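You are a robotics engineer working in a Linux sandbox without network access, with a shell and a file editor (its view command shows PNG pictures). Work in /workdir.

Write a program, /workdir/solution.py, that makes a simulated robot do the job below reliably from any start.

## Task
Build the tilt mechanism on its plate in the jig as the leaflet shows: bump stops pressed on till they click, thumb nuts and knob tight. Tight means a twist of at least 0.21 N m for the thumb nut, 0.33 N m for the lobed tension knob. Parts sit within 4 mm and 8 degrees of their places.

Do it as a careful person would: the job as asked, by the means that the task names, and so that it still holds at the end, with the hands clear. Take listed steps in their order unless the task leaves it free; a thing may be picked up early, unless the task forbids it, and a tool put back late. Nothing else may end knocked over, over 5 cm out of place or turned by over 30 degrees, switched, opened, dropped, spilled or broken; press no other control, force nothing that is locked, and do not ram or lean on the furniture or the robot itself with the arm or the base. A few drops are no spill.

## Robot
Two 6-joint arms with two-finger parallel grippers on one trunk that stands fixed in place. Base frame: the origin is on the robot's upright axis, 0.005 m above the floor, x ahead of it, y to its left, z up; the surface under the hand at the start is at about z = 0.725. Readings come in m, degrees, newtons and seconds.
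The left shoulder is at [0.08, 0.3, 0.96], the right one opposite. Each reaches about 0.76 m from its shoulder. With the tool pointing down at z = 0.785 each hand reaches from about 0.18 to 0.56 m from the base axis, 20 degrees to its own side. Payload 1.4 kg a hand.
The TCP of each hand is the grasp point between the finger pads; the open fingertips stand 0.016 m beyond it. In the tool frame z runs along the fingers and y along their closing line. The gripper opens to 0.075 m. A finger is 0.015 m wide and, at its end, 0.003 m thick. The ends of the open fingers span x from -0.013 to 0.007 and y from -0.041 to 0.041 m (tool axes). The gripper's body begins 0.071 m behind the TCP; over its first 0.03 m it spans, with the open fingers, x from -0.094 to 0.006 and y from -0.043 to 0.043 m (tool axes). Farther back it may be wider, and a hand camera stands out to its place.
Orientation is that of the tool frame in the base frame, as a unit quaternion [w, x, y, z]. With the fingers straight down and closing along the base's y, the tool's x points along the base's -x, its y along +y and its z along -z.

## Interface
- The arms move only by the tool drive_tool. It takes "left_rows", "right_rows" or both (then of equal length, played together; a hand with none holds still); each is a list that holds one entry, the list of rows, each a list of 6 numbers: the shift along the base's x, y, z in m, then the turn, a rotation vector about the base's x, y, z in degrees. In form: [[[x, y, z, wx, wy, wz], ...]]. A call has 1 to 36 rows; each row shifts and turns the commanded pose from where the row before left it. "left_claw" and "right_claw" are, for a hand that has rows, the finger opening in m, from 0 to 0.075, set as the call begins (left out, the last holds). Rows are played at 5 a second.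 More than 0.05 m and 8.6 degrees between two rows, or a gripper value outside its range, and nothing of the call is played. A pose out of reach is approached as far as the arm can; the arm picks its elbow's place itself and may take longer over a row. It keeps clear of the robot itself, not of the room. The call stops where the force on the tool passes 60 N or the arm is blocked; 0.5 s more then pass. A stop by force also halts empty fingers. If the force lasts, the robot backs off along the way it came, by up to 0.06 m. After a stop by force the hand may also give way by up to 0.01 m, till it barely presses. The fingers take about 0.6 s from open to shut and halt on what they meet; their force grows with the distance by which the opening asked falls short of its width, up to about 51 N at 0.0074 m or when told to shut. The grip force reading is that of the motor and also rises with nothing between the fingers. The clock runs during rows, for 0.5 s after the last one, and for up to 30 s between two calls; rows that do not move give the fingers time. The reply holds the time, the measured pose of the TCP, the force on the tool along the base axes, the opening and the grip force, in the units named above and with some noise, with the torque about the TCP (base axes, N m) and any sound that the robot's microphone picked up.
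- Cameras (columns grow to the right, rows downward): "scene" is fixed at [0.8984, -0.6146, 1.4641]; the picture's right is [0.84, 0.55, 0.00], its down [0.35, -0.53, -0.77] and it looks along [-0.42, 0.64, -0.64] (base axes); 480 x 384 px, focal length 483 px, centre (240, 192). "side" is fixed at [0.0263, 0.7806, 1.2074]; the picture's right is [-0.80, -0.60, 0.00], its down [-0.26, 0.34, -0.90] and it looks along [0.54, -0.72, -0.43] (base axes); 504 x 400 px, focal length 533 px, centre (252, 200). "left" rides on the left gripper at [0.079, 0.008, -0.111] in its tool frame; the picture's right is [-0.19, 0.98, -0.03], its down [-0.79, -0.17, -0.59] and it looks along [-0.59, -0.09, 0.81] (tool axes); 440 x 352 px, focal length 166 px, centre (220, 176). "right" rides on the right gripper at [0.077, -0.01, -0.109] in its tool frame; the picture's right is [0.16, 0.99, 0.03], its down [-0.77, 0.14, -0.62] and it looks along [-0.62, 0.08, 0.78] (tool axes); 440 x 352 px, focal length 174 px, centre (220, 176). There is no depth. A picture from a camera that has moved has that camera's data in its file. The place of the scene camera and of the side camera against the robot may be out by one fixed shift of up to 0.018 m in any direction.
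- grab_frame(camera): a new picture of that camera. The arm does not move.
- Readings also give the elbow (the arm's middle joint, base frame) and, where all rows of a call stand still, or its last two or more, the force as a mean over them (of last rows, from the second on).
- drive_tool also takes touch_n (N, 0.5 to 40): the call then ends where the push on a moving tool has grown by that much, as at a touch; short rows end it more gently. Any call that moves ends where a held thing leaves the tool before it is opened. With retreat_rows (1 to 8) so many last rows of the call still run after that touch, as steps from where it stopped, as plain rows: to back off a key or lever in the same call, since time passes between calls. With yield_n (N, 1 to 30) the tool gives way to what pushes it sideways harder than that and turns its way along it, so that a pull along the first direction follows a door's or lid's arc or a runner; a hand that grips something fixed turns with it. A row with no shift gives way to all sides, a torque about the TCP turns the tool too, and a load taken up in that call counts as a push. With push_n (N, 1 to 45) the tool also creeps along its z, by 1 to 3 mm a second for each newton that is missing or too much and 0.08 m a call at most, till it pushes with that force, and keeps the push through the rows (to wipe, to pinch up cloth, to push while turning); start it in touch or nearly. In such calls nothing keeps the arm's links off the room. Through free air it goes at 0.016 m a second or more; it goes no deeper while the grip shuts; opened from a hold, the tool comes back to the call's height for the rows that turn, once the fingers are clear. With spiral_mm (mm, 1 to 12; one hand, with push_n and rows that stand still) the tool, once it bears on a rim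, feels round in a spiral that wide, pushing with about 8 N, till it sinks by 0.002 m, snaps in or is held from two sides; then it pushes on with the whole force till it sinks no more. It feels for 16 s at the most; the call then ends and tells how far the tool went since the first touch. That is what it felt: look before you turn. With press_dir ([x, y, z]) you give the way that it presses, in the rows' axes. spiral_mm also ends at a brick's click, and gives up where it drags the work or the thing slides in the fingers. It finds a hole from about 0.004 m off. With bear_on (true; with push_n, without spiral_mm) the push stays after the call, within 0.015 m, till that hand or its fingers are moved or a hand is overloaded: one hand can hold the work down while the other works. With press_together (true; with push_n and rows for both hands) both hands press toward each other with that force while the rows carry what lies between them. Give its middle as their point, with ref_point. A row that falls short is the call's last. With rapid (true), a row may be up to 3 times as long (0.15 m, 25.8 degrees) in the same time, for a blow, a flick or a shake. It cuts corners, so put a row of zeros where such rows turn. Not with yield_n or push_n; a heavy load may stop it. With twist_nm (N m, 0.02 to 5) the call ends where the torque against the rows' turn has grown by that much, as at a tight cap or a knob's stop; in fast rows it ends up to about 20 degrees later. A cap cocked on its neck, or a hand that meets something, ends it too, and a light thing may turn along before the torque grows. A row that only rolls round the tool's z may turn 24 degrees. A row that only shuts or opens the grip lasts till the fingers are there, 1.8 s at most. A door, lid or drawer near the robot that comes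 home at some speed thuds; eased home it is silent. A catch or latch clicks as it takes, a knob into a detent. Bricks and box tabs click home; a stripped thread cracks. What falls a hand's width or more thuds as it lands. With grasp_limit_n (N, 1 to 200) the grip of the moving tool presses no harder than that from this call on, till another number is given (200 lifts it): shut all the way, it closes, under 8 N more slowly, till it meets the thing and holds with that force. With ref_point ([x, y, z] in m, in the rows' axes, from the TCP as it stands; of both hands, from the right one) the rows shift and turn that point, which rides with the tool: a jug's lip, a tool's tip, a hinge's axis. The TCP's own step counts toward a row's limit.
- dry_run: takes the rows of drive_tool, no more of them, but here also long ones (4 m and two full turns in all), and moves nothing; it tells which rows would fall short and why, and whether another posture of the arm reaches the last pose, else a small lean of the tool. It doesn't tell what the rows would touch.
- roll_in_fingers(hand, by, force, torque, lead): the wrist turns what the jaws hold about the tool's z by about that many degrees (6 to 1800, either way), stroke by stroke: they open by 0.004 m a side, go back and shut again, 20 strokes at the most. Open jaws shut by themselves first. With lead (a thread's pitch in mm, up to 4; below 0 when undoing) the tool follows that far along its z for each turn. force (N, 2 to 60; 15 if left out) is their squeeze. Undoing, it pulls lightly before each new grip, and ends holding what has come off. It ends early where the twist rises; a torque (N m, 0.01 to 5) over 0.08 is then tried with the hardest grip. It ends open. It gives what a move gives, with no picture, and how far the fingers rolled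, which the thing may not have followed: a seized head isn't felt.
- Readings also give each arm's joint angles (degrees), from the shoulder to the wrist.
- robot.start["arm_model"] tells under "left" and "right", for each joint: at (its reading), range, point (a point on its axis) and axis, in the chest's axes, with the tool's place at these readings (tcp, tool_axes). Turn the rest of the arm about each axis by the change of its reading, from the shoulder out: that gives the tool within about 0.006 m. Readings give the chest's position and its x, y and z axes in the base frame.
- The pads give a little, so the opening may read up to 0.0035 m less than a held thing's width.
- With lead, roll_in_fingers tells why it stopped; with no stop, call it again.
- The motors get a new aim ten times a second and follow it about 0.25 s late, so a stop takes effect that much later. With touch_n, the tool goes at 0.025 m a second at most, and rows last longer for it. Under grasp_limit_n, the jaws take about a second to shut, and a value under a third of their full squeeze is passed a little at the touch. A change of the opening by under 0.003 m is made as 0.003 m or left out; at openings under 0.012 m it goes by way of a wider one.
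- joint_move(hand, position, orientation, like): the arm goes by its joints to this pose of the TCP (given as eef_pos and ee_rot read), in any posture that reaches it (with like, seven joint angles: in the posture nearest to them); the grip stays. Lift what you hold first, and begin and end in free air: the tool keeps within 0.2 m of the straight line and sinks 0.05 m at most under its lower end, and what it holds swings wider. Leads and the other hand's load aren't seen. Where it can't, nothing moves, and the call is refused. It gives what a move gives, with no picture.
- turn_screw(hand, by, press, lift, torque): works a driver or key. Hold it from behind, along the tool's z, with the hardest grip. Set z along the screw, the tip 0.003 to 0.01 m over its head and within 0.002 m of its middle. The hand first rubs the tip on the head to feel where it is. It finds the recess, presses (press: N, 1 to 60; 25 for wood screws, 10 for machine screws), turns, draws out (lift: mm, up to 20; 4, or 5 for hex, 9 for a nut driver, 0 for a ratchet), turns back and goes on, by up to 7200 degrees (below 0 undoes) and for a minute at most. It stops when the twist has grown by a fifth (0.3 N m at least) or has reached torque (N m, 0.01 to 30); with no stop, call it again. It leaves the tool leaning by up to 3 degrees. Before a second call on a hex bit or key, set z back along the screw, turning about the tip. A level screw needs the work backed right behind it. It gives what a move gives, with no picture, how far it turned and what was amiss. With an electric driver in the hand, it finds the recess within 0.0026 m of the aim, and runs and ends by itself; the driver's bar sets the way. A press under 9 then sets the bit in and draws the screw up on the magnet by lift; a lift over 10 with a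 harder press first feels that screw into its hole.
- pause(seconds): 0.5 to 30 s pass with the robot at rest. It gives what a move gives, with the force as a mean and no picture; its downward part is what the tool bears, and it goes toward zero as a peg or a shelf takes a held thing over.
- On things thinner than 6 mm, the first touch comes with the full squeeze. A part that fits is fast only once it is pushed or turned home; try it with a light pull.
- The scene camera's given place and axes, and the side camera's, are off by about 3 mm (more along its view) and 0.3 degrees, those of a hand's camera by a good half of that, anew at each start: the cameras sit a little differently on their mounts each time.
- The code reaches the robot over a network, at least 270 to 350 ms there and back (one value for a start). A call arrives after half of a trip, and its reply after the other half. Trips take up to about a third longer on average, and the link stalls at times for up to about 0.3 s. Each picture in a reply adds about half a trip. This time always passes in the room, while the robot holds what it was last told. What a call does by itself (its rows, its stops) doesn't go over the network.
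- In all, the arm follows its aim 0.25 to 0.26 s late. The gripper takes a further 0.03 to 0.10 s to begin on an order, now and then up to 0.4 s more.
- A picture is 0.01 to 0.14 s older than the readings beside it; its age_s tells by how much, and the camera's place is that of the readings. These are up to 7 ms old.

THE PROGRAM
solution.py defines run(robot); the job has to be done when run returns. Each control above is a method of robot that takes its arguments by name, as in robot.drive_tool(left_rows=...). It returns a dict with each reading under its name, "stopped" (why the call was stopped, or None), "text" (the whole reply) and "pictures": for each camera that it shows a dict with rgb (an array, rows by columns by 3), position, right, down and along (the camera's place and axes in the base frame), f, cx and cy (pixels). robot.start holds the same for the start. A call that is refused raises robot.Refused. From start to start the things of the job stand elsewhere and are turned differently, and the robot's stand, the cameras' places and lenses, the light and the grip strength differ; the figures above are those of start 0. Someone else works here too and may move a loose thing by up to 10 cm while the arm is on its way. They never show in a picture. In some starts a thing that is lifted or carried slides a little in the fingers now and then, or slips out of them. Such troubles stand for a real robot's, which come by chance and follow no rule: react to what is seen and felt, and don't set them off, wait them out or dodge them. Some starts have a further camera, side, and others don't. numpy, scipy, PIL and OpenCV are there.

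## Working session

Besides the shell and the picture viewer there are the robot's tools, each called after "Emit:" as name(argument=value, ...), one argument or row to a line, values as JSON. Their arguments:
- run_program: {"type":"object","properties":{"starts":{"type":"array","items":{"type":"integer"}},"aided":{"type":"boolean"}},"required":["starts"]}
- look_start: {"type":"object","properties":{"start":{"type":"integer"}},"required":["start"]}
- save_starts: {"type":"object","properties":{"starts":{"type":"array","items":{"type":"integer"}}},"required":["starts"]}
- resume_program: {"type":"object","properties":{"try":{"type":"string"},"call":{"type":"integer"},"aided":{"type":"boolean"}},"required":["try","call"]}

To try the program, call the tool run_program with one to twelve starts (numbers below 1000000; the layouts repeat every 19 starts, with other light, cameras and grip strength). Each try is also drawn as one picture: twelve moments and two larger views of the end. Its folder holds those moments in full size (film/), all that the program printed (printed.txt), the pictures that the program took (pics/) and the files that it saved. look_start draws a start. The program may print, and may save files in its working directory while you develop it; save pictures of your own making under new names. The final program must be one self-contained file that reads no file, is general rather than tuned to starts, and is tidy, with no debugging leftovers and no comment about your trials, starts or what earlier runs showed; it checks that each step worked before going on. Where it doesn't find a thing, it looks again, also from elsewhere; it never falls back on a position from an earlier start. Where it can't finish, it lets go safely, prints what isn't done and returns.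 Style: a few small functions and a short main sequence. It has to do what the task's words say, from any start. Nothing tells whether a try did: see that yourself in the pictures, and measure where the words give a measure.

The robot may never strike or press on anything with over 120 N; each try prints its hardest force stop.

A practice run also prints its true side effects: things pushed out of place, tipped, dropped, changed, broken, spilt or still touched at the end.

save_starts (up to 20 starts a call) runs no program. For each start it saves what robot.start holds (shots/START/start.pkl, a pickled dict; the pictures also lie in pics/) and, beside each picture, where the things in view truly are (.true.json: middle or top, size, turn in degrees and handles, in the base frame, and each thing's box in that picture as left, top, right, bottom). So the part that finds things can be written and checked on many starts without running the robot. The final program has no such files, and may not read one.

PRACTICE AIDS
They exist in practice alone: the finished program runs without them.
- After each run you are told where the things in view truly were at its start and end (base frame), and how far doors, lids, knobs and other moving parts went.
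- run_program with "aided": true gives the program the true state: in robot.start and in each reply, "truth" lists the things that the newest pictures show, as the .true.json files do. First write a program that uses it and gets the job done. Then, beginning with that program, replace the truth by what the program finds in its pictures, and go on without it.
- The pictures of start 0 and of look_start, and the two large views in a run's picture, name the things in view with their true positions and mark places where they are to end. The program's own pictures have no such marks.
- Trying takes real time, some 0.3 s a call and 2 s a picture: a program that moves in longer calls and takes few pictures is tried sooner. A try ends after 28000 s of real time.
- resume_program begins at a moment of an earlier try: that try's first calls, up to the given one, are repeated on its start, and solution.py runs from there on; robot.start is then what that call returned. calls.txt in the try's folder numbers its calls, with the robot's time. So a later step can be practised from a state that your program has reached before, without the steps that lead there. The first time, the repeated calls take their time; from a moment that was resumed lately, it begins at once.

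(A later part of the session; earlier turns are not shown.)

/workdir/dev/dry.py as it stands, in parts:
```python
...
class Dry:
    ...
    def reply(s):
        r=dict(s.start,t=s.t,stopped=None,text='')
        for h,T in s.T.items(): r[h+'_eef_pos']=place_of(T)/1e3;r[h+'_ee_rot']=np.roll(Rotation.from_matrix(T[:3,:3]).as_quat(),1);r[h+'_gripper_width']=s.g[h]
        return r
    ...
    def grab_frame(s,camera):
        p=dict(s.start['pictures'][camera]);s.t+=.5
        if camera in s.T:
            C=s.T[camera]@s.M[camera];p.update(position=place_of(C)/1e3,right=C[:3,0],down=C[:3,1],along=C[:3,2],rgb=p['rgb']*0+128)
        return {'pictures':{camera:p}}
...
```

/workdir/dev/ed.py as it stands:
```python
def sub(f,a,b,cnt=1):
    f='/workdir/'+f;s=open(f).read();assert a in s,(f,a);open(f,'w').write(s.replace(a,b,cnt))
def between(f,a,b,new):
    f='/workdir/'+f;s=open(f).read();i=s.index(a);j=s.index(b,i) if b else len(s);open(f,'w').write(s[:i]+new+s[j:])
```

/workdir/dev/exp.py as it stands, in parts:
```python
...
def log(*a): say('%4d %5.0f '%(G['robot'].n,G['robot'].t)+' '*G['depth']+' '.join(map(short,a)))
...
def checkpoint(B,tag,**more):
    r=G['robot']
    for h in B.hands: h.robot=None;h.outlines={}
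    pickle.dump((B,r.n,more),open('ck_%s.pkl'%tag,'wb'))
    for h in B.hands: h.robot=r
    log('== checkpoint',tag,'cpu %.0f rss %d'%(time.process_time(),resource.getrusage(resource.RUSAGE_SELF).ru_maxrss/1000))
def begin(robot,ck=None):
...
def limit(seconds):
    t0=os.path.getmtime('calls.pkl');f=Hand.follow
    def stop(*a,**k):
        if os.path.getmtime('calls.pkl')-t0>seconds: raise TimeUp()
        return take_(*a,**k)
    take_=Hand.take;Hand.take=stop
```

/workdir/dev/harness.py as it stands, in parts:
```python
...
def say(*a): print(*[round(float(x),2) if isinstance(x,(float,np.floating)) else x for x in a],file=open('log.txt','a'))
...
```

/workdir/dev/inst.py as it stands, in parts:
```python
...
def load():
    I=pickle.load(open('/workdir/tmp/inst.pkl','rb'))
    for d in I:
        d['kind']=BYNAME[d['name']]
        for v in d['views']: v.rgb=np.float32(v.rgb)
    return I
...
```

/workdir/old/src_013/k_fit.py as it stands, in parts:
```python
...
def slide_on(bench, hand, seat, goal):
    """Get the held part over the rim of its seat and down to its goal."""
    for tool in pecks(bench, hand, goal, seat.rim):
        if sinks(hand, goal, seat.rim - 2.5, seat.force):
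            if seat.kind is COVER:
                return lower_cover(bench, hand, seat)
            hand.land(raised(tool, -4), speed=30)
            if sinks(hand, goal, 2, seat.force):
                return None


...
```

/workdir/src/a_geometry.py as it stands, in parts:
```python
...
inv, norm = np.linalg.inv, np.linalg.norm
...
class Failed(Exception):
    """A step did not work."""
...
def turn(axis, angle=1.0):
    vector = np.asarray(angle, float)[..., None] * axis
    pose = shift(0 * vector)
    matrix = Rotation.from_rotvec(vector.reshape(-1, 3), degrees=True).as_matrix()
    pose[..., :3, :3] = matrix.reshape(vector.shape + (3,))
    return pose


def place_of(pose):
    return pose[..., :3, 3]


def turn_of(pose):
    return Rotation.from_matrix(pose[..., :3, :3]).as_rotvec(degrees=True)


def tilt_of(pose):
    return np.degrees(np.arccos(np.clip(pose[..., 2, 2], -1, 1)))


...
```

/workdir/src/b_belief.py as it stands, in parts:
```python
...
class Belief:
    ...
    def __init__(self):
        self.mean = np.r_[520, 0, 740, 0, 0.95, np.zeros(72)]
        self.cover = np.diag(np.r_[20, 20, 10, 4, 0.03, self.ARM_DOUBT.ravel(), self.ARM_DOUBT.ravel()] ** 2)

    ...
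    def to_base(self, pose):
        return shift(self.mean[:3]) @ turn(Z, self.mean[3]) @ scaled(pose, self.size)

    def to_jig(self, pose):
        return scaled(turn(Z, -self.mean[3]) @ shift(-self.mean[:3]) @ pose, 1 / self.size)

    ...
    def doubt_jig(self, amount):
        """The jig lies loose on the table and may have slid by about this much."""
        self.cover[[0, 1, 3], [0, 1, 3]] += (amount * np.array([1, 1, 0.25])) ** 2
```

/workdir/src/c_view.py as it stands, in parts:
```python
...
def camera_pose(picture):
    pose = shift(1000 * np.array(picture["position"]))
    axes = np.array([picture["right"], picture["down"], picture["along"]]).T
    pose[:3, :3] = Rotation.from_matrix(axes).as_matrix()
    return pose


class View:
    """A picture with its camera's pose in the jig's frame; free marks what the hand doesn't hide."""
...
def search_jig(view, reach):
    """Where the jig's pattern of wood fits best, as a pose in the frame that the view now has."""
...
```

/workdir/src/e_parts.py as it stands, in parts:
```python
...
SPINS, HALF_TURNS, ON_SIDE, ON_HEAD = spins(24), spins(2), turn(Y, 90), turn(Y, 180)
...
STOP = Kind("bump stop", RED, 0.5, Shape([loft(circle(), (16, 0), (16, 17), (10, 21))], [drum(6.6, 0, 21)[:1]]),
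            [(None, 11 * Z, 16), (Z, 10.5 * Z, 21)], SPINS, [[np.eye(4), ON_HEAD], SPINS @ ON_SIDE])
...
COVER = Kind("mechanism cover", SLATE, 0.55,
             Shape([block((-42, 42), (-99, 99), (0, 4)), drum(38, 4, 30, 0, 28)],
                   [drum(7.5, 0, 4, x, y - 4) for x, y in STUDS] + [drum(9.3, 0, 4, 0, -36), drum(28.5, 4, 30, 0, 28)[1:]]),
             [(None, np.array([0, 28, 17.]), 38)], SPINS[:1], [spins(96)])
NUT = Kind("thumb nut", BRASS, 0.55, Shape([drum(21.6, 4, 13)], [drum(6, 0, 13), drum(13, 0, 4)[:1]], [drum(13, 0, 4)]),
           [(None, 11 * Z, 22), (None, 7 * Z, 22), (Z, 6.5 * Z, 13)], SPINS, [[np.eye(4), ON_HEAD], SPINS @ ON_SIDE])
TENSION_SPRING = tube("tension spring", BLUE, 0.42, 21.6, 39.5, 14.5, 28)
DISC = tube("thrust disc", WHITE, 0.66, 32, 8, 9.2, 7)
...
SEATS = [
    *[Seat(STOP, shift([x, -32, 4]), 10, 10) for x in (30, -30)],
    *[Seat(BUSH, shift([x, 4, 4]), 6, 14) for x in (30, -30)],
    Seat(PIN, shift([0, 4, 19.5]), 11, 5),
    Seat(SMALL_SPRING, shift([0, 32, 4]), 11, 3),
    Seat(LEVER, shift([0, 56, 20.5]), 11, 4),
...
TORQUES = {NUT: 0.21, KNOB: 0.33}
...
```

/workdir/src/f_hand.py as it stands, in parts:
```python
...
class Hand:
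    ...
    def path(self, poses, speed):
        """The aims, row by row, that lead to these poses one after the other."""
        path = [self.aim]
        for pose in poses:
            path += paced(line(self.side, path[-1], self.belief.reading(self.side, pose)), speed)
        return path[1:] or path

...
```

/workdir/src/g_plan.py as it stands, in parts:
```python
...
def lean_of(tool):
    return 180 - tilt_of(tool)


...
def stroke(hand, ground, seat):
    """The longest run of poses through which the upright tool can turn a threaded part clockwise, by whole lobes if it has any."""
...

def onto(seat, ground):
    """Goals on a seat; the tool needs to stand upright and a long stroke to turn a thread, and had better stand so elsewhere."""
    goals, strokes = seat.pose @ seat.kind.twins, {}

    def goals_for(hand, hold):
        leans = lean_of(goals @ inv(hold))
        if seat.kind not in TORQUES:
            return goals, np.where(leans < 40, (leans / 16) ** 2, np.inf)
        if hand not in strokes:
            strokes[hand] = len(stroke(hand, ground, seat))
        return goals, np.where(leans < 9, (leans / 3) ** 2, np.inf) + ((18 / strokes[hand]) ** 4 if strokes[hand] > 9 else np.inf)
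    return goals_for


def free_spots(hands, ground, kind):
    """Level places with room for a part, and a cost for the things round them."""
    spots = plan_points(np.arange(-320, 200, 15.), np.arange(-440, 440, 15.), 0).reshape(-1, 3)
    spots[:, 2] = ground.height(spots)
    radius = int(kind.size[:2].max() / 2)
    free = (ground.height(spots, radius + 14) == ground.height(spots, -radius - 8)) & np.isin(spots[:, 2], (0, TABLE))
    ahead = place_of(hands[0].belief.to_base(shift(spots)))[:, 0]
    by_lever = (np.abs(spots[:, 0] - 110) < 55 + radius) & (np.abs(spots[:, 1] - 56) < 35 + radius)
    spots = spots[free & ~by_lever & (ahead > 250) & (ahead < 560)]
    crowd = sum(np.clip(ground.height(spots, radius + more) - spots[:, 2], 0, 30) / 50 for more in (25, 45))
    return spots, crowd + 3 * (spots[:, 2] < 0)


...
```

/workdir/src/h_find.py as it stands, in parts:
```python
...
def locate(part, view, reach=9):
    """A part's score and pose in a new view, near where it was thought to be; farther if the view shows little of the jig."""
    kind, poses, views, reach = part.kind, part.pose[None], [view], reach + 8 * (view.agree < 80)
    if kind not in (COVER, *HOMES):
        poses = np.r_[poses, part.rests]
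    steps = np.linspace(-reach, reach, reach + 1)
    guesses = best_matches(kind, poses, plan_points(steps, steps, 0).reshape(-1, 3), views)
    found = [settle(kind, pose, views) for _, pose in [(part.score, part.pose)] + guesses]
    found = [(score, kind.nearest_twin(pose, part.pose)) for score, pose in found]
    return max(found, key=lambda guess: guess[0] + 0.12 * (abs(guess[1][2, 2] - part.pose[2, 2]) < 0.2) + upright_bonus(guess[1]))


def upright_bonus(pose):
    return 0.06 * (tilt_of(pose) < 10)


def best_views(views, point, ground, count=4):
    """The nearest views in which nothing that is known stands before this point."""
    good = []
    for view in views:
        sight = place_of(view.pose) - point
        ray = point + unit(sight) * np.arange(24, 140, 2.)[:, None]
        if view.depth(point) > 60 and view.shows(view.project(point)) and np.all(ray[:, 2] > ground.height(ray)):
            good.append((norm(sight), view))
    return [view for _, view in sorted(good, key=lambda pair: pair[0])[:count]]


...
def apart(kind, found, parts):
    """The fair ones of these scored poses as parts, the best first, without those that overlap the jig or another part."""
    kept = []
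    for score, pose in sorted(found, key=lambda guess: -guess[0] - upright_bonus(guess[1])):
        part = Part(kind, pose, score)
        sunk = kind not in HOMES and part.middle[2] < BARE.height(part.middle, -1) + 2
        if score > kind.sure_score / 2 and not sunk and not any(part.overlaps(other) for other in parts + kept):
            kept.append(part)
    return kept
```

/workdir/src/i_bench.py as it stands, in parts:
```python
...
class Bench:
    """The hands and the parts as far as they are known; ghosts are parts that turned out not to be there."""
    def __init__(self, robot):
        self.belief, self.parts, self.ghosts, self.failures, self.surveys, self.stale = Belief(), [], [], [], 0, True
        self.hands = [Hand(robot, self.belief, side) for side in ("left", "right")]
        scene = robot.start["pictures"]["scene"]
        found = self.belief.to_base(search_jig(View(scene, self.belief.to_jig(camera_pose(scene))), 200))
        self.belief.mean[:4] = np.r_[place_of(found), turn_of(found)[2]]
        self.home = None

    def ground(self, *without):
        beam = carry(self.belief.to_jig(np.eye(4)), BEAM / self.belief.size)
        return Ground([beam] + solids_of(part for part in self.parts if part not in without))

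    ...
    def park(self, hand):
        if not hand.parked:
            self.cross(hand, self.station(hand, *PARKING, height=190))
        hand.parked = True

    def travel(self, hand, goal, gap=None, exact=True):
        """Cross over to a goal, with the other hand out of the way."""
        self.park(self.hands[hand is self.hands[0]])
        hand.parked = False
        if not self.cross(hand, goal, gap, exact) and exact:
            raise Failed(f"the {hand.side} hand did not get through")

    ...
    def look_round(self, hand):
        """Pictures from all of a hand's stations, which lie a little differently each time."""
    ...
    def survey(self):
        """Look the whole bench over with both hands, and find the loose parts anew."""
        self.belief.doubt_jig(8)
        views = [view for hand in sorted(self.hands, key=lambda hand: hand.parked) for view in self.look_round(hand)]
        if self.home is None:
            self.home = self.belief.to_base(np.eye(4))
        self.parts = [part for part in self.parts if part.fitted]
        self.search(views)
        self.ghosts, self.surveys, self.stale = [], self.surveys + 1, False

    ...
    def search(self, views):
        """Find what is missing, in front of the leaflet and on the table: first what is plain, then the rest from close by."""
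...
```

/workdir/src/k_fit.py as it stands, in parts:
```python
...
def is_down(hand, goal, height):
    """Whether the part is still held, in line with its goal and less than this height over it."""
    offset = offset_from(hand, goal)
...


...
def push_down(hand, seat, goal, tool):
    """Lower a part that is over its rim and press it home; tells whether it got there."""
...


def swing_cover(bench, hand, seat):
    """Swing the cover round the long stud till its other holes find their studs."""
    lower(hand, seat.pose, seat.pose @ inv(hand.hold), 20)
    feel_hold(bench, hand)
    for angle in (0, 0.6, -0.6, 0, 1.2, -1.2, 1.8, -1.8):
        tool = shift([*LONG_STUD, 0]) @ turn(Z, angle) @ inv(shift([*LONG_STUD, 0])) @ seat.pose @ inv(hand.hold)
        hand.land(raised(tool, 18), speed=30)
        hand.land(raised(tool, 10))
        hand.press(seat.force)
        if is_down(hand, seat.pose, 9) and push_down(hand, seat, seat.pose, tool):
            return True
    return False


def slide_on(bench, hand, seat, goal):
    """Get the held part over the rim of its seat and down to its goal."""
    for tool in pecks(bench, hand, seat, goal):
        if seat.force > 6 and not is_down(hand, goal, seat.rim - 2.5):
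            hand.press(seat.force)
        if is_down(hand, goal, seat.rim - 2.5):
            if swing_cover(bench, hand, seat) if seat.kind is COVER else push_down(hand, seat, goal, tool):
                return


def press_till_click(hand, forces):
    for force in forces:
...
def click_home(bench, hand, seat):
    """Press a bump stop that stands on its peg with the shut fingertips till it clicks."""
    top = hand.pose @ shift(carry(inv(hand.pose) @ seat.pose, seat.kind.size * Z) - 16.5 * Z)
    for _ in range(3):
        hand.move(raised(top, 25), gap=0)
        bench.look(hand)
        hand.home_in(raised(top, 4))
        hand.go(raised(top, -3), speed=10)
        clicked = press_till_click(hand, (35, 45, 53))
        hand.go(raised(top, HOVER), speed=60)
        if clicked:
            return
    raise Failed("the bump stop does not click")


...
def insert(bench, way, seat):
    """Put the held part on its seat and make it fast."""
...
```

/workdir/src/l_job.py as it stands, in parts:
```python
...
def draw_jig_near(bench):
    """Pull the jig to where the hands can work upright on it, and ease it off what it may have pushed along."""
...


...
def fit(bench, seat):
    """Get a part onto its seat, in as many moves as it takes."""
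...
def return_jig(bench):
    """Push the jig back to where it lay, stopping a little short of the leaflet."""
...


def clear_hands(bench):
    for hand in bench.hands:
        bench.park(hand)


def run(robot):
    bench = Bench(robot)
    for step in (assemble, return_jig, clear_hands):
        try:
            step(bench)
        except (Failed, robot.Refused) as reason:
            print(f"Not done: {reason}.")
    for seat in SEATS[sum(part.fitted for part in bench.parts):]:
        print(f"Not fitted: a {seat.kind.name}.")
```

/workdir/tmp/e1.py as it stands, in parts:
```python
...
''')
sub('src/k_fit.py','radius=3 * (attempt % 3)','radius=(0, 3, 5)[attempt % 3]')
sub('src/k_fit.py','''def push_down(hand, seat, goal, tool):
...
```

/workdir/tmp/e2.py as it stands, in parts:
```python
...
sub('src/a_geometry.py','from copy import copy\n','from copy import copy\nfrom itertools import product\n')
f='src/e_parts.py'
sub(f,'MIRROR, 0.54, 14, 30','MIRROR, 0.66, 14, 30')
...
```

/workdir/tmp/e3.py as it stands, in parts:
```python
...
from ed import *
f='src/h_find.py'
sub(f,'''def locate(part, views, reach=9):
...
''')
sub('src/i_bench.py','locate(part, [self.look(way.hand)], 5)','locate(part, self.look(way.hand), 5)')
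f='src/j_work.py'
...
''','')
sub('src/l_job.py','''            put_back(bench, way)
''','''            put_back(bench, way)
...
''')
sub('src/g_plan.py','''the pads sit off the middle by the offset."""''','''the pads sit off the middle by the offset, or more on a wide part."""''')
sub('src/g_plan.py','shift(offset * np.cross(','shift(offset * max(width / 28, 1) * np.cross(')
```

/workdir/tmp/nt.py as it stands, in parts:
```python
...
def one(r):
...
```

```bash
cd /workdir && timeout 560 python3 tmp/nt.py > tmp/nt.txt; grep . tmp/nt.txt | sed 's/start//' | paste - -
```

```text
015_1@60 t0: 75/0 61/179 48/89 65/42	015_1@77 t2: 55/1 52/178 67/90 53/42
015_12@60 t0: 70/0 44/179 54/88 65/38	015_12@77 t0: 77/0 60/179 49/88 66/39
015_12@95 t1: 78/0 63/179 50/88 67/43	015_12@674 t0: 75/0 57/179 45/89 65/43
015_12@753 t1: 77/0 60/179 47/88 69/43	015_12@835 t0: 76/0 58/179 46/88 65/41
015_12@928 t1: 79/0 60/179 48/88 67/44	015_13@120 t2: 76/0 61/179 47/88 65/39
015_13@681 t1: 73/1 57/179 46/88 64/44	015_13@753 t1: 65/0 55/179 47/88 59/43
015_13@909 t1: 69/0 49/179 47/89 57/44	015_13@993 t0: 77/0 58/179 49/88 63/44
015_2@58 t1: 68/0 53/179 43/88 49/43	015_2@75 t3: 60/0 47/178 56/92 79/42
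015_2@495 t2: 76/0 58/179 43/89 63/43	015_2@513 t0: 73/0 59/179 43/88 69/40
015_2@595 t2: 72/0 60/179 47/88 68/41	015_2@679 t1: 56/0 37/179 33/90 45/40
015_2@771 t0: 54/1 45/179 42/88 61/42	015_33@74 t0: 66/0 49/179 38/89 62/42
015_33@318 t0: 68/0 48/179 38/92 63/41	015_34@295 t0: 75/0 61/179 48/88 68/41
015_34@316 t0: 59/1 48/179 35/90 59/42	015_35@141 t1: 73/0 65/179 46/91 66/41
015_35@158 t1: 69/1 57/178 41/89 61/43	015_35@513 t0: 71/0 61/179 47/89 67/40
015_36@60 t2: 75/0 64/179 44/90 64/40	015_36@77 t2: 73/0 60/179 44/91 56/41
015_36@396 t0: 53/0 34/179 38/87 54/41	015_5@56 t1: 69/0 54/179 40/89 55/43
015_5@576 t0: 75/0 62/179 47/88 64/41	015_5@650 t1: 63/0 38/179 41/90 49/42
015_5@727 t2: 74/0 58/179 41/89 67/42	015_5@823 t0: 76/0 62/179 48/89 63/43
015_9@126 t1: 75/0 65/179 48/89 66/43	015_9@143 t1: 75/0 65/179 43/89 61/40
016_19@60 t0: 77/0 59/179 47/89 63/40	016_19@77 t1: 78/0 57/179 52/89 68/44
016_19@95 t1: 65/0 48/179 35/89 46/43	016_19@1327 t1: 65/0 44/179 37/89 53/42
016_19@1405 t0: 77/0 59/179 49/89 67/39	016_19@1486 t1: 76/0 56/179 49/89 62/44
016_22@76 t1:  0/0  0/179  0/90  0/42	016_22@132 t1: 75/0 66/179 48/90 64/40
016_22@149 t2: 59/0 46/178 36/91 50/43	016_22@598 t0: 64/0 49/179 38/88 58/42
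016_22@685 t0: 74/0 60/179 48/90 63/42	016_22@773 t1: 76/0 65/179 45/89 63/41
016_22@876 t0: 77/0 65/179 45/89 66/41	016_23@77 t0: 47/0 48/178 48/90 73/42
016_23@642 t1: 65/1 46/178 40/90 57/43	016_23@710 t1: 75/0 55/179 44/89 61/46
016_23@784 t3: 56/1 36/179 43/90 66/43	016_23@915 t10: 55/0 45/178 51/90 75/41
016_23@1044 t20: 57/1 49/177 38/89 73/45	016_23@1100 t1: 49/0 42/178 37/87 56/43
016_23@1244 t3: 33/0 38/179 31/90 42/44	016_23@1365 t2: 75/0 58/179 46/91 62/43
016_25@56 t1: 78/0 58/179 50/89 66/38	016_25@551 t0: 77/0 59/179 50/89 65/42
016_25@630 t0: 74/0 56/179 48/89 63/42	016_25@703 t0: 78/0 55/179 47/88 63/44
016_25@787 t0: 63/0 53/179 41/88 54/44	016_26@58 t0: 72/0 59/179 47/90 58/42
016_26@76 t1: 73/0 59/178 32/89 63/41	016_26@94 t0: 75/0 60/179 48/88 64/42
016_26@111 t0: 69/0 59/179 43/88 61/41	016_26@729 t0: 56/0 38/177 42/88 56/42
016_26@808 t1: 75/0 57/179 41/89 63/43	016_26@828 t0: 76/0 61/179 48/88 67/41
016_26@904 t0: 75/0 54/179 50/89 66/41	016_26@1004 t0: 64/0 53/179 42/88 61/41
016_27@60 t1: 75/0 66/179 45/88 61/41	016_27@593 t1: 74/1 59/179 47/89 66/40
016_27@687 t2: 61/1 44/179 45/89 58/41	016_27@775 t0: 73/1 58/178 41/89 66/42
016_27@884 t1: 71/0 57/178 43/90 63/41	016_29@56 t2: 75/0 56/179 49/87 60/42
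016_29@636 t0: 72/0 58/179 49/88 65/40	016_29@728 t1: 78/0 57/179 49/89 63/39
016_29@898 t2: 79/0 60/179 46/87 59/45	016_29@1012 t0: 62/1 53/178 45/88 59/42
016_30@56 t1: 75/0 61/179 50/90 68/43	016_30@73 t2: 77/0 62/179 48/88 63/40
016_30@579 t0: 69/0 46/179 55/89 68/42	016_30@662 t2: 74/0 58/179 47/88 67/43
016_30@750 t1: 77/0 60/179 47/87 65/39	016_30@846 t0: 78/0 59/179 49/88 65/40
016_32@133 t2: 78/0 66/179 50/89 68/41	016_32@827 t1: 73/0 59/179 46/87 59/43
016_32@903 t1: 76/0 61/179 47/88 66/42	016_32@925 t1: 63/0 48/179 42/89 61/40
016_32@995 t1: 68/0 48/179 46/89 63/43	016_32@1098 t0: 78/0 59/179 51/89 71/40
016_37@58 t0: 75/0 57/179 44/88 65/43	016_37@557 t1: 61/0 38/178 46/88 61/44
016_37@631 t1: 72/0 55/179 46/88 64/40	016_37@702 t1: 78/0 58/179 48/88 64/44
016_37@786 t0: 79/0 57/179 48/88 61/44	
```

```bash
cd /workdir && dev/sm 016 19 | cut -c1-900; grep -n -E "cover|hold moved" runs/016_start19/log.txt | awk '{$1="";print}' | sed -E 's/ +/ /g' | awk '$1>500 || $2>500' | grep -v found | cut -c1-170 | sed -n 1,90p
```

```text
016_start19 S survey@57 a a a a a [147 bump stop is not where it was] S a a S pulled@323 s0@355 [403 bump stop does not click] [451 bump stop does not click] s1@484 s2@507 s3@528 s4@549 s5@601 a s6@642 s7@664 s8@691 s9@713 s10@735 [1012 mechanism cover does not go on] s11@1323 s12@1402 s13@1484 | cpu 170 rss 324 | exp.TimeUp 

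 331 687 hold moved [-0.6 -0. 0. 0. -0.4 0. ]
 334 697 hold moved [ 0.2 0. 1.1 -0. 0.5 -0. ]
 363 765 hold moved [ 0.5 -0. 0.1 0. -0.8 0. ]
 366 776 hold moved [ 0.4 -0. -0.7 0. 1.5 0. ]
 411 913 hold moved [ 0.9 0.1 0.2 -0. -0.1 -0. ]
 414 921 hold moved [-0.1 0.1 0.1 -0. 0.1 0. ]
 460 1060 hold moved [ 0.2 0. 0. 0. 0.4 -0. ]
 463 1066 hold moved [ 0.4 -0.1 1.5 0. 1.3 0. ]
 492 1136 hold moved [-0.3 -0. 0. -0. 0.2 -0.1]
 495 1144 hold moved [ 0. 0. -0.3 -0.1 -0.1 0. ]
 515 1186 hold moved [-0.1 0.1 0.1 -0.1 -0.3 -0. ]
 518 1194 hold moved [-0.6 0.1 -0.6 -0.2 -0.9 0.1]
 536 1231 hold moved [ 0.1 -0. 0. -0. 0.4 0.3]
 539 1239 hold moved [-0. 0. -0.1 -0. -0.4 0.1]
 557 1273 hold moved [ 4.8 -0. 6.6 0. -0.5 -0. ]
 560 1282 hold moved [-0.1 0. -0.1 0. -0.3 0. ]
 574 1321 hold moved [ 0.1 0. -0.2 0. 0.5 0. ]
 590 1364 hold moved [ 0. -0. -1.1 0. 0.2 -0. ]
 610 1404 hold moved [ 0.1 0.2 0. -0.1 0.2 0. ]
 613 1415 hold moved [ 0.1 -0.1 2. 0.1 0. -0. ]
 627 1438 hold moved [ 0. 0.1 0. -0.1 -0. 0.2]
 630 1446 hold moved [ 0.1 0.2 -1. 0. -0.3 0. ]
 650 1490 hold moved [-0.2 0.1 -0. -0. 0. -0. ]
 653 1498 hold moved [ 0.3 0.2 0.6 -0.2 0.2 -0. ]
 674 1541 hold moved [-0.1 -0. -0. -0.1 0.5 -0. ]
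 677 1549 hold moved [0.1 0. 1.1 0.2 0.3 0. ]
 699 1594 hold moved [ 0.2 -0.1 0.1 0.1 -0. -0. ]
 702 1602 hold moved [-0.1 0.1 3.4 -0.1 -0.2 0. ]
 720 1638 hold moved [-0.2 -0.1 0. 0.1 -0.1 -0. ]
 723 1645 hold moved [-0.1 0.1 -0.2 -0. -0.1 0. ]
 735 1669 > fit Seat(mechanism cover [ 0. 4. 34.])
 735 1669 > move_part cover[ -2.6 -288.1 27. ] t0 h165 s0.80 Seat(mechanism cover [ 0. 4. 34.])
 735 1669 > take Way(right c0.0 w38 at[ -10. -315. 37.] lean-0 hd-84 ->[ 0. 4. 34.] t0) cover[ -2.6 -288.1 27. ] t0 h165 s0.80
 744 1688 hold moved [-0.3 -0. 0.1 -0. -0.1 -0.1]
 745 1692 > insert Way(right c0.0 w38 at[ -10. -315. 37.] lean-0 hd-84 ->[ 0. 4. 34.] t0) Seat(mechanism cover [ 0. 4. 34.])
 745 1692 > slide_on right Seat(mechanism cover [ 0. 4. 34.]) [ 0. 4. 34.] t0.0
 747 1700 hold moved [ 0.3 0.2 0.7 0.1 0.1 -0.2]
 752 1712 > swing_cover right Seat(mechanism cover [ 0. 4. 34.])
 771 1781 hold moved [ 0.2 -0.2 1. 0.2 0.3 -0.1]
 795 1837 < swing_cover False
 801 1857 > swing_cover right Seat(mechanism cover [ 0. 4. 34.])
 818 1918 hold moved [-0. 0.1 0.6 0.1 0.3 0.1]
 842 1974 < swing_cover False
 847 1992 > swing_cover right Seat(mechanism cover [ 0. 4. 34.])
 864 2053 hold moved [ 0. 0.1 -0.5 -0.2 -0.4 -0.1]
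 888 2110 < swing_cover False
 890 2112 hold moved [ 0. 0.2 1.1 -0.3 -0.1 -0.1]
 906 2157 hold moved [ 0.2 0.2 1.3 -0.2 0.8 0.2]
 920 2197 hold moved [ 0.3 0.3 0.7 -0.2 0.6 0.4]
 929 2223 > swing_cover right Seat(mechanism cover [ 0. 4. 34.])
 938 2250 hold moved [-0.4 -0.2 1.7 0.2 -0.8 -0.3]
 962 2306 < swing_cover False
 968 2326 > swing_cover right Seat(mechanism cover [ 0. 4. 34.])
 987 2397 hold moved [ 0.1 0.3 -0.1 -0.3 0.6 0.2]
 2454 < swing_cover False
 2457 ! FAILED slide_on the mechanism cover does not go on
 2457 ! FAILED insert the mechanism cover does not go on
 2475 > move_part cover[ 1. -289.4 29. ] t1 h165 s0.72 Seat(mechanism cover [ 0. 4. 34.])
 2475 > take Way(right c1.0 w38 at[ -6. -317. 39.] lean4 hd84 ->[ 0. 4. 34.] t0) cover[ 1. -289.4 29. ] t1 h165 s0.72
 2493 hold moved [ 0. 0.5 -0. -0.6 0.3 -0.3]
 2496 > insert Way(right c1.0 w38 at[ -6. -317. 39.] lean4 hd84 ->[ 0. 4. 34.] t0) Seat(mechanism cover [ 0. 4. 34.])
 2496 > slide_on right Seat(mechanism cover [ 0. 4. 34.]) [ 0. 4. 34.] t0.0
 2504 hold moved [-0.3 0.4 0.2 -0.4 -0.2 -0.4]
 2516 > swing_cover right Seat(mechanism cover [ 0. 4. 34.])
 2552 hold moved [-0.1 -0.1 -0.6 -0.5 0.3 1. ]
 2608 < swing_cover False
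 2628 > swing_cover right Seat(mechanism cover [ 0. 4. 34.])
 2656 hold moved [ 0.4 -0.2 0.7 -0.1 0.1 0.3]
 2712 < swing_cover False
 2729 > swing_cover right Seat(mechanism cover [ 0. 4. 34.])
 2734 hold moved [-0.3 -0.2 -0. -0.2 -1.8 0.5]
 2790 < swing_cover False
 2793 hold moved [ 0.4 -0.4 0.1 0.2 0.5 0.7]
 2800 > swing_cover right Seat(mechanism cover [ 0. 4. 34.])
 2818 hold moved [-0.4 -0.3 -1.3 0.7 -0.2 -0.5]
 2873 < swing_cover False
 2891 > swing_cover right Seat(mechanism cover [ 0. 4. 34.])
 2898 hold moved [-0.3 -0.6 -0.9 0.5 0.9 0.8]
 2954 < swing_cover False
 2971 > swing_cover right Seat(mechanism cover [ 0. 4. 34.])
 2985 hold moved [-0.5 0.4 -1. -0.5 -0.9 -0.2]
 3041 < swing_cover False
 3044 hold moved [ 0.5 -0.4 2.2 0.2 -0.2 0.6]
 3075 > swing_cover right Seat(mechanism cover [ 0. 4. 34.])
 3091 hold moved [-4. 0.4 -1. -0.4 -1.7 -0.1]
 3147 < swing_cover False
 3168 hold moved [ 0.6 0.1 0.6 -0.2 0.2 -0. ]
 3180 > swing_cover right Seat(mechanism cover [ 0. 4. 34.])
 3186 hold moved [ 2. -0.6 2.1 -0.2 2.5 1.4]
 3221 > push_down right Seat(mechanism cover [ 0. 4. 34.]) [ 0. 4. 34.] t0.0 [-2. 34.1 61.7] t175.9
```

```bash
cd /workdir && python3 - <<'E'
import glob,re,collections,numpy as np
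S=collections.defaultdict(list);A=collections.defaultdict(list)
for f in glob.glob('runs/01[56]_*/log.txt'):
    cur=None;last=None
    for l in open(f):
        if '> fit Seat' in l: cur=re.search(r'Seat\((.*?) \[',l)[1]
        if ' look ' in l: last=int(l.split('look')[1].split()[0])
        if 'hold moved' in l and cur: A[cur].append(last)
        if 'FITTED' in l:
            m=re.search(r'Seat\((.*?) \[.*seen (\S+) \[(.*)\]',l);S[m[1]].append((float(m[2]),np.array(m[3].split(),float),last))
for k,L in S.items():
    s=np.array([x[0] for x in L]);d=np.array([x[1] for x in L]);print(k,len(L),'score',np.percentile(s,[0,5,50,100]).round(2),'max off',np.abs(d).max(0),'agree',np.percentile([x[2] for x in L],[0,50]),'hold agree',np.percentile(A[k],[0,5,50]))
E
grep -c "< swing_cover False" runs/01[356]_*/log.txt | grep -v ':0'; grep -l "< swing_cover True" runs/01[356]_*/log.txt | wc -l; grep -h "take Way.*cover" runs/016_*/log.txt | sed -E 's/ +/ /g' | cut -c1-150
```

```text
runs/016_start19/log.txt:12
18Traceback (most recent call last):
  File "<stdin>", line 10, in <module>
TypeError: 'NoneType' object is not subscriptable
```

```bash
cd /workdir && cat > dev/fs.py <<'E'
"stats on fitted parts: fs.py GLOB"
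import glob,re,collections,numpy as np,sys
S=collections.defaultdict(list);A=collections.defaultdict(list)
for f in glob.glob('runs/%s/log.txt'%sys.argv[1]):
    cur=None;last=None
    for l in open(f):
        if '> fit Seat' in l: cur=re.search(r'Seat\((.*?) \[',l)[1]
        if ' look ' in l: last=int(l.split('look')[1].split()[0])
        if 'hold moved' in l and cur: A[cur].append(last)
        if 'FITTED' in l:
            m=re.search(r'Seat\((.*?) \[.*seen (\S+) \[(.*)\]',l)
            if m: S[m[1]].append((float(m[2]),np.array(m[3].split(),float),last))
for k,L in S.items():
    s=np.array([x[0] for x in L]);d=np.array([x[1] for x in L]);print(k,len(L),'score',np.percentile(s,[0,5,50,100]).round(2),'max off',np.abs(d).max(0),'agree',np.percentile([x[2] for x in L],[0,50]),'hold agree',np.percentile(A[k],[0,5,50]))
E
python3 dev/fs.py '016_*'; grep -h -E "> take +Way.*cover" runs/016_*/log.txt | sed -E 's/ +/ /g' | cut -c1-150; grep -h "FITTED" runs/016_start22/log.txt | head -3
```

```text
 735 1669 > take Way(right c0.0 w38 at[ -10. -315. 37.] lean-0 hd-84 ->[ 0. 4. 34.] t0) cover[ -2.6 -288.1 27. ] t0 h165 s0.80
1018 2475 > take Way(right c1.0 w38 at[ -6. -317. 39.] lean4 hd84 ->[ 0. 4. 34.] t0) cover[ 1. -289.4 29. ] t1 h165 s0.72
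 566 1215 > take Way(right c0.0 w38 at[ 2. -293. 37.] lean-0 hd-48 ->[ 0. 4. 34.] t0) cover[ 2.2 -264.6 26.8] t0 h-180 s0.80
 609 1379 > take Way(right c0.0 w38 at[ -13. -283. 37.] lean-0 hd-24 ->[ 0. 4. 34.] t0) cover[ -16.6 -254.8 27. ] t0 h-174 s0.72
 519 1118 > take Way(right c0.0 w38 at[ -12. -280. 37.] lean-0 hd-36 ->[ 0. 4. 34.] t0) cover[ -12.6 -252.3 27.1] t0 h-178 s0.80
 696 1525 > take Way(right c0.1 w38 at[ -31. -268. 33.] lean-4 hd60 ->[ 0. 4. 34.] t0) cover[ -6.8 -282.1 24.5] t6 h61 s0.73
 560 1228 > take Way(right c0.1 w38 at[ -3. -263. 37.] lean-0 hd-24 ->[ 0. 4. 34.] t0) cover[ -2.4 -235.4 26.8] t0 h178 s0.78
 598 1330 > take Way(right c0.0 w38 at[ -23. -289. 37.] lean-0 hd-48 ->[ 0. 4. 34.] t0) cover[ -25.9 -261.5 27.4] t0 h-174 s0.77
 548 1162 > take Way(right c0.0 w38 at[ 17. -216. 37.] lean-0 hd-264 ->[ 0. 4. 34.] t0) cover[ 6.7 -241.8 27.1] t0 h-22 s0.76
 794 1701 > take Way(right c0.0 w38 at[ 15. -268. 37.] lean-0 hd-24 ->[ 0. 4. 34.] t0) cover[ 11.5 -240.3 27.1] t0 h-173 s0.78
 524 1165 > take Way(right c0.2 w38 at[ -19. -278. 37.] lean-0 hd-60 ->[ 0. 4. 34.] t0) cover[ -8.3 -252. 27.4] t0 h157 s0.75
 292   605 FITTED Seat(bump stop [ 30. -32.   4.]) seen 0.18 [-2.6 -0.5  2.1 -2.4  2.4 -7.3]
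 315   659 FITTED Seat(bump stop [-30. -32.   4.]) seen 0.56 [-0.8 -0.1 -1.1 -1.7  0.9  2. ]
 338   715 FITTED Seat(saddle bush [30.  4.  4.]) seen 0.65 [-2.4  0.7  2.9  1.8  0.1  0.8]Traceback (most recent call last):
  File "/workdir/dev/fs.py", line 14, in <module>
    s=np.array([x[0] for x in L]);d=np.array([x[1] for x in L]);print(k,len(L),'score',np.percentile(s,[0,5,50,100]).round(2),'max off',np.abs(d).max(0),'agree',np.percentile([x[2] for x in L],[0,50]),'hold agree',np.percentile(A[k],[0,5,50]))
                                                                                                                                                                                                                      ~~~~~~~~~~~~~^^^^^^^^^^^^^^^
    return _quantile_unchecked(
        a, q, axis, out, overwrite_input, method, keepdims, weights)
    return _ureduce(a,
                    func=_quantile_ureduce_func,
    ...<5 lines>...
                    overwrite_input=overwrite_input,
                    method=method)
    r = func(a, **kwargs)
    result = _quantile(arr,
                       quantiles=q,
    ...<2 lines>...
                       out=out,
                       weights=wgt)
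    slices_having_nans = np.isnan(arr[-1, ...])
                                  ~~~^^^^^^^^^
IndexError: index -1 is out of bounds for axis 0 with size 0
```

```bash
cd /workdir && sed -i "s/if '> fit Seat' in l/if re.search('> fit +Seat',l)/" dev/fs.py && python3 dev/fs.py '016_*'
```

```text
bump stop 20 score [0.12 0.13 0.46 0.65] max off [2.6 1.  2.5 4.8 7.8 7.3] agree [108.  138.5] hold agree [ 37.  47. 115.]
saddle bush 20 score [0.41 0.5  0.61 0.67] max off [3.2 3.8 5.8 5.6 4.3 1.2] agree [120.  148.5] hold agree [ 22.   39.8 116. ]
pivot pin 10 score [0.34 0.35 0.42 0.53] max off [1.9 0.7 2.9 6.7 3.  1.4] agree [129. 141.] hold agree [ 93.  100.6 128. ]
small spring 10 score [0.03 0.05 0.44 0.51] max off [1.6 1.9 1.4 7.1 9.6 3.9] agree [129. 156.] hold agree [ 18.    31.25 126.5 ]
height lever rod 10 score [0.26 0.27 0.63 0.66] max off [ 2.2  0.5  2.  11.2  2.9  0.3] agree [117.  136.5] hold agree [ 29.   39.  109.5]
spacer sleeve 40 score [0.13 0.26 0.42 0.77] max off [2.3 3.3 3.6 4.7 5.9 3. ] agree [ 93.  138.5] hold agree [  0.    33.05 119.  ]
mechanism cover 10 score [0.66 0.66 0.69 0.75] max off [0.6 1.  0.5 0.2 0.3 0.5] agree [122. 148.] hold agree [ 45.    49.35 105.5 ]
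thumb nut 38 score [0.42 0.45 0.58 0.68] max off [ 1.5  1.2  2.1 11.9 12.4  6.6] agree [ 99.  151.5] hold agree [ 22.   39.8 126. ]
tension spring 9 score [0.31 0.32 0.49 0.54] max off [2.2 1.  3.6 2.7 4.6 6.9] agree [114. 182.] hold agree [ 44.   52.5 128.5]
thrust disc 9 score [0.47 0.47 0.7  0.77] max off [ 1.1  0.8  3.1 12.  20.4  2.4] agree [149. 183.] hold agree [ 36.    36.85 104.5 ]
tension knob 8 score [0.76 0.76 0.78 0.82] max off [ 1.2  1.2  1.4  0.9  1.3 18.4] agree [154.  181.5] hold agree [  0.    28.05 126.  ]
```

```bash
cd /workdir && python3 - <<'E'
import sys,pickle,glob,numpy as np
for r in sorted(glob.glob('runs/01[56]_*')):
    f=open(r+'/views.pkl','rb');S=[];last=-99
    while True:
        try: d=pickle.load(f)
        except EOFError: break
        if d['tag'].endswith('survey'):
            if d['n']-last>6 or len(S[-1])>=26: S.append([])
            S[-1].append(d['agree']);last=d['n']
    print(r[5:],[(int(np.median(s)),int(np.mean(s))) for s in S])
E
grep -h "not where it was" runs/01[3-6]_*/log.txt | grep find_under | sed -E 's/ +/ /g' | cut -c1-100 | head -20
```

```text
015_start1 [(116, 113), (140, 121), (61, 50), (56, 47), (60, 49), (26, 23), (25, 25)]
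015_start12 [(117, 113), (135, 119)]
015_start13 [(88, 98), (85, 105), (127, 120), (112, 94), (99, 95), (111, 104), (97, 86), (97, 94), (115, 106)]
015_start2 [(109, 105), (129, 121)]
015_start33 [(106, 111), (130, 122)]
015_start34 [(116, 116), (116, 122)]
015_start35 [(98, 107), (102, 111), (115, 120), (127, 105)]
015_start36 [(101, 101), (130, 115)]
015_start5 [(112, 107), (138, 118)]
015_start9 [(112, 118), (126, 124), (159, 137), (126, 111), (132, 120), (144, 132), (129, 113), (140, 125), (144, 131)]
016_start19 [(116, 113), (126, 124), (135, 132)]
016_start22 [(120, 114), (124, 121), (145, 137)]
016_start23 [(97, 101), (124, 114), (98, 112), (92, 91)]
016_start25 [(122, 113), (142, 124)]
016_start26 [(116, 114), (134, 127), (143, 135)]
016_start27 [(110, 110), (123, 129)]
016_start29 [(109, 119), (119, 130), (147, 134)]
016_start30 [(105, 103), (135, 106), (135, 118)]
016_start32 [(123, 123), (124, 130), (159, 146), (134, 122), (137, 131), (137, 131), (134, 111), (124, 119), (133, 131), (128, 110)]
016_start37 [(103, 103), (135, 118)]
 56 110 ! FAILED find_under the thumb nut is not where it was
 112 229 ! FAILED find_under the bump stop is not where it was
 557 1164 ! FAILED find_under the spacer sleeve is not where it was
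 227 474 ! FAILED find_under the bump stop is not where it was
 310 670 ! FAILED find_under the bump stop is not where it was
 562 1303 ! FAILED find_under the bump stop is not where it was
 640 1495 ! FAILED find_under the bump stop is not where it was
 732 1716 ! FAILED find_under the bump stop is not where it was
 824 1940 ! FAILED find_under the bump stop is not where it was
 827 1950 ! FAILED find_under the bump stop is not where it was
 552 1226 ! FAILED find_under the spacer sleeve is not where it was
 231 516 ! FAILED find_under the spacer sleeve is not where it was
 571 1213 ! FAILED find_under the spacer sleeve is not where it was
 717 1508 ! FAILED find_under the spacer sleeve is not where it was
 843 1757 ! FAILED find_under the spacer sleeve is not where it was
 147 303 ! FAILED find_under the bump stop is not where it was
 76 162 ! FAILED find_under the thumb nut is not where it was
 364 786 ! FAILED find_under the saddle bush is not where it was
 108 232 ! FAILED find_under the bump stop is not where it was
```

```bash
cd /workdir && python3 - <<'E'
import sys;sys.path.insert(0,'dev')
from ed import *
sub('src/e_parts.py','''[(None, 11 * Z, 22), (None, 7 * Z, 22), (Z, 6.5 * Z, 13)], SPINS, [[np.eye(4), ON_HEAD], SPINS @ ON_SIDE])''',
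'''[(None, 11 * Z, 22), (None, 7 * Z, 22), (Z, 6.5 * Z, 13)], SPINS,
           [[np.eye(4), ON_HEAD], SPINS @ ON_SIDE, SPINS @ turn(Y, 43)])''')
between('src/h_find.py','    return max(found, key=lambda guess: guess[0] + 0.12','def best_views','''    return max(found, key=lambda guess: guess[0] + bonus(guess[1], part.pose))


def bonus(pose, before=None):
    """Parts mostly stand upright, and mostly stay on the face that they lay on."""
    tilt = tilt_of(pose)
    return 0.06 * (tilt < 10) + 0.12 * (before is not None and abs(tilt - tilt_of(before)) < 15 and not 25 < tilt < 65)


''')
sub('src/h_find.py','-guess[0] - upright_bonus(guess[1])','-guess[0] - bonus(guess[1])')
between('src/g_plan.py','def onto(','def free_spots','''def onto(seat, ground):
    """Goals on a seat.

    The tool had better stand upright, and must do so to press hard or to turn a thread, which also takes a long stroke.
    The cover tips in the fingers unless they close along its length.
    """
    goals, strokes = seat.pose @ seat.kind.twins, {}
    most_lean = 9 if seat.kind in (STOP, *TORQUES) else 42

    def goals_for(hand, hold):
        leans = lean_of(goals @ inv(hold)) / most_lean
        costs = np.where(leans < 1, 8 * leans ** 2, np.inf) + (seat.kind is COVER) * 12 * hold[1, 0] ** 2
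        if seat.kind not in TORQUES:
            return goals, costs
        if hand not in strokes:
            strokes[hand] = len(stroke(hand, ground, seat))
        return goals, costs + ((18 / strokes[hand]) ** 4 if strokes[hand] > 9 else np.inf)
    return goals_for


''')
sub('src/k_fit.py','''        if is_down(hand, seat.pose, 9) and push_down(hand, seat, seat.pose, tool):
            return True
    return False
''','''        if is_down(hand, seat.pose, 9) and push_down(hand, seat, seat.pose, tool):
            return
    raise Failed("the cover does not find its studs")
''')
sub('src/k_fit.py','''            if swing_cover(bench, hand, seat) if seat.kind is COVER else push_down(hand, seat, goal, tool):
                return
''','''            if seat.kind is COVER:
                swing_cover(bench, hand, seat)
            if seat.kind is COVER or push_down(hand, seat, goal, tool):
                return
''')
between('src/i_bench.py','        scene = robot.start["pictures"]["scene"]','    def ground(','''        self.robot, self.home = robot, None
        self.find_jig(robot.start)

    def find_jig(self, reply):
        """Take the jig's rough place from the scene camera."""
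        scene = reply["pictures"]["scene"]
        found = self.belief.to_base(search_jig(View(scene, self.belief.to_jig(camera_pose(scene))), 200))
        self.belief.mean[:4] = np.r_[place_of(found), turn_of(found)[2]]
        self.belief.doubt_jig(15)

''')
between('src/i_bench.py','        self.belief.doubt_jig(8)\n        views','        if self.home is None','''        for _ in range(3):
            self.belief.doubt_jig(8)
            views = [view for hand in sorted(self.hands, key=lambda hand: hand.parked) for view in self.look_round(hand)]
            if np.mean([view.agree for view in views]) > 60:
                break
            self.clear_hands()
            self.find_jig(self.robot.grab_frame(camera="scene"))
        else:
            raise Failed("the jig is not to be found")
''')
sub('src/i_bench.py','''    def travel(self''','''    def clear_hands(self):
        for hand in self.hands:
            self.park(hand)

    def travel(self''')
sub('src/l_job.py','''def clear_hands(bench):
    for hand in bench.hands:
        bench.park(hand)


''','')
sub('src/l_job.py','return_jig, clear_hands)','return_jig, Bench.clear_hands)')
sub('src/b_belief.py','np.r_[20, 20, 10, 4, 0.03,','np.r_[13, 13, 10, 1.5, 0.03,')
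sub('dev/exp.py',"    for h in B.hands: h.robot=None;h.outlines={}\n","    for h in B.hands: h.robot=B.robot=None;h.outlines={}\n")
sub('dev/exp.py',"    for h in B.hands: h.robot=r\n    log(","    for h in B.hands: h.robot=B.robot=r\n    log(")
sub('dev/exp.py',"        for h in B.hands: h.robot=r\n    else","        for h in B.hands: h.robot=B.robot=r\n    else")
E
cat > solution.py <<'E'
import sys;sys.path.insert(0,'/workdir/dev')
from exp import *
def run(robot):
    B=begin(robot);limit(11000)
    try:
        try:
            B.survey();checkpoint(B,'survey')
            draw_jig_near(B)
            B.survey();checkpoint(B,'pulled')
            for seat in SEATS: fit(B,seat)
        except Failed: say(traceback.format_exc())
        return_jig(B);B.clear_hands()
    except BaseException: say(traceback.format_exc())
E
cp solution.py dev/main_017.py; cat dev/harness.py
```

```text
"dev only: logging wrapper round the robot"
import pickle,time,numpy as np,cv2,os
np.set_printoptions(precision=2,suppress=True,linewidth=200)
def say(*a): print(*[round(float(x),2) if isinstance(x,(float,np.floating)) else x for x in a],file=open('log.txt','a'))
class Logged:
    def __init__(s,robot,n=0):
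        s._r=robot;s.start=robot.start;s.Refused=robot.Refused;s.n=n;s.t=robot.start['t'];s.truth=robot.start.get('truth');s.last=robot.start
        s.f=open('calls.pkl','ab');pickle.dump(('start',{},{k:v for k,v in robot.start.items() if k!='pictures'}),s.f)
    def __getattr__(s,name):
        if name.startswith('_'): raise AttributeError(name)
        def f(**k):
            r=getattr(s._r,name)(**k);s.n+=1;s.t=r.get('t',s.t);s.truth=r.get('truth',s.truth);s.last=r
            pickle.dump((name,k,{a:b for a,b in r.items() if a!='pictures'}),s.f);s.f.flush()
            return r
        return f
def load_calls(d):
    out=[];f=open(d+'/calls.pkl','rb')
    while True:
        try: out.append(pickle.load(f))
        except EOFError: return out
```

```bash
cd /workdir && python3 - <<'E'
import sys;sys.path.insert(0,'dev')
from ed import *
sub('src/k_fit.py','''        if is_down(hand, goal, seat.rim - 2.5):
            if seat.kind is COVER:
                swing_cover(bench, hand, seat)
            if seat.kind is COVER or push_down(hand, seat, goal, tool):
                return
''','''        if not is_down(hand, goal, seat.rim - 2.5):
            continue
        if seat.kind is COVER:
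            tool = swing_cover(bench, hand, seat)
        if push_down(hand, seat, goal, tool):
            return
''')
sub('src/k_fit.py','''        if is_down(hand, seat.pose, 9) and push_down(hand, seat, seat.pose, tool):
            return
''','''        if is_down(hand, seat.pose, 9):
            return tool
''')
sub('src/k_fit.py','till its other holes find their studs."""','till its other holes find their studs; returns the tool\'s pose for its seat."""')
E
timeout 570 python3 dev/fe.py '016_*' | cut -c1-330
```

```text
016_start19@54 36s bush:50|1:38[-130,222]t1 23[216,-117]t88 23[221,197]t90 23[-131,-249]t86
016_start19@200 27s 
016_start22@54 22s 
016_start22@129 22s 
016_start23@54 22s 
016_start23@221 22s 
016_start25@54 21s 
016_start25@199 22s 
016_start26@54 30s sleeve:105,98,69|1:64[189,-13]t0 42[90,-158]t90 42[71,297]t91 41[85,257]t91
016_start26@274 26s 
016_start27@54 29s bush:51|1:43[164,291]t1
016_start27@231 28s spring:|1:34[62,273]t0; bush:52|1:39[165,290]t0 25[170,-396]t98 23[0,348]t89
016_start29@54 20s 
016_start29@161 32s pin:|1:42[-40,296]t0 38[210,-195]t2 36[-83,-404]t0 32[-11,-366]t0
016_start30@54 21s 
016_start30@211 28s bush:67|1:37[172,216]t0 23[-103,81]t0 24[172,193]t176 23[-74,-109]t88
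016_start32@55 22s sleeve:101,86,83|1:54[69,300]t90 50[-31,-304]t88 49[79,253]t91 45[166,393]t90
016_start32@119 23s sleeve:98,88,80|1:48[166,393]t90 47[69,299]t91 43[110,-346]t90 42[184,387]t91
016_start37@54 25s sleeve:96,92,87|1:63[187,-44]t1 53[36,-304]t88 44[-18,13]t89 42[169,391]t91
016_start37@226 22s 
```

```bash
cd /workdir && dev/sm 016 32 | cut -c1-700; grep -E "found +(sleeve|knob)|jig +\[|confirms" runs/016_start32/log.txt | sed -E 's/ +/ /g' | cut -c1-110 | head -48
```

```text
016_start32 S survey@66 S a a a a S pulled@308 s0@331 s1@361 s2@383 a [405 saddle bush lies otherwise than thought] a [427 saddle bush lies otherwise than thought] [430 saddle bush lies otherwise than thought] S S [556 saddle bush lies otherwise than thought] [559 saddle bush lies otherwise than thought] a s3@600 s4@624 s5@647 s6@667 s7@693 s8@720 s9@745 a s10@794 s11@824 s12@900 a s13@992 s14@1096 s15@1240 s16@1279 s17@1303 S S S S S [1604 tension knob could not be fitted] | cpu 230 rss 350 | 1625  3645  r cross 16r [-246.2 -359.7  197.7] err [ 1.8  0.6  1.5 -0.4  0.3  0.1] F [ 3. -1.  2.] g 

 55 84 > confirms sleeve[ 68.6 299.8 6.9] t91 h69 s0.55
 58 120 < confirms False
 58 120 > confirms sleeve[ -30.7 -303.5 7.7] t89 h94 s0.51
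 61 127 < confirms False
 61 127 > confirms sleeve[ 79. 253.4 6.5] t91 h117 s0.49
 64 134 < confirms False
 64 134 > confirms sleeve[166.2 392.6 6.8] t90 h96 s0.46
 66 136 < confirms False
 66 136 jig [540.78 -91.02 741.01 0.9 0.97]
 66 136 found knob[ 274.3 -271.5 4.7] t178 h-141 s0.95
 66 136 found sleeve[-36.1 188.5 15. ] t1 h4 s1.01
 66 136 found sleeve[-115.2 67.7 15.1] t0 h6 s0.86
 66 136 found sleeve[173.6 16.7 15.6] t1 h-4 s0.84
 119 217 > confirms sleeve[166.1 392.9 6.9] t90 h95 s0.49
 122 250 < confirms False
 122 250 > confirms sleeve[ 69.4 299.4 6.6] t91 h72 s0.47
 124 252 < confirms False
 124 252 > confirms sleeve[ 110.4 -346.3 6.7] t90 h132 s0.44
 127 260 < confirms False
 127 260 > confirms sleeve[184. 387.1 -5.4] t91 h119 s0.43
 130 267 < confirms False
 130 267 jig [541.43 -92.42 740.45 0.77 0.97]
 130 267 found knob[ 273.8 -271.3 4.8] t178 h-142 s0.97
 130 267 found sleeve[-36.2 188.5 14.9] t1 h1 s0.99
 130 267 found sleeve[-115.4 67.6 15.4] t1 h3 s0.88
 130 267 found sleeve[173.6 16.8 15.6] t0 h1 s0.81
 300 583 > confirms knob[-66.2 115. 24.9] t89 h-89 s0.38
 302 616 < confirms False
 302 616 > confirms knob[63.2 56.5 26.3] t90 h-102 s0.36
 304 619 < confirms False
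 304 619 > confirms knob[-53.1 -3. 25.9] t88 h-11 s0.35
 306 622 < confirms False
 306 622 > confirms knob[82.4 92.6 26.2] t89 h11 s0.33
 308 624 < confirms False
 308 624 jig [396.49 -5.59 738.32 -10.4 0.97]
 308 624 found sleeve[-36.1 188. 15.6] t0 h2 s1.06
 308 624 found sleeve[-115. 67.4 14.8] t1 h-1 s1.02
 308 624 found sleeve[173.4 16. 15.5] t0 h3 s0.89
 308 624 found sleeve[367.1 -73.1 -4.8] t89 h24 s0.86
 484 995 > confirms knob[ 21.8 -89.2 26.1] t89 h170 s0.38
 486 1026 < confirms False
 486 1026 > confirms knob[ -76.6 -106.1 25.4] t93 h-103 s0.36
 489 1029 < confirms False
 489 1029 > confirms knob[67.6 38.6 24.5] t93 h122 s0.36
 492 1034 < confirms False
 492 1034 > confirms knob[ 68.8 392.2 20.1] t91 h2 s0.34
 494 1037 < confirms False
 494 1037 jig [396. -5.88 737.72 -10.44 0.97]
```

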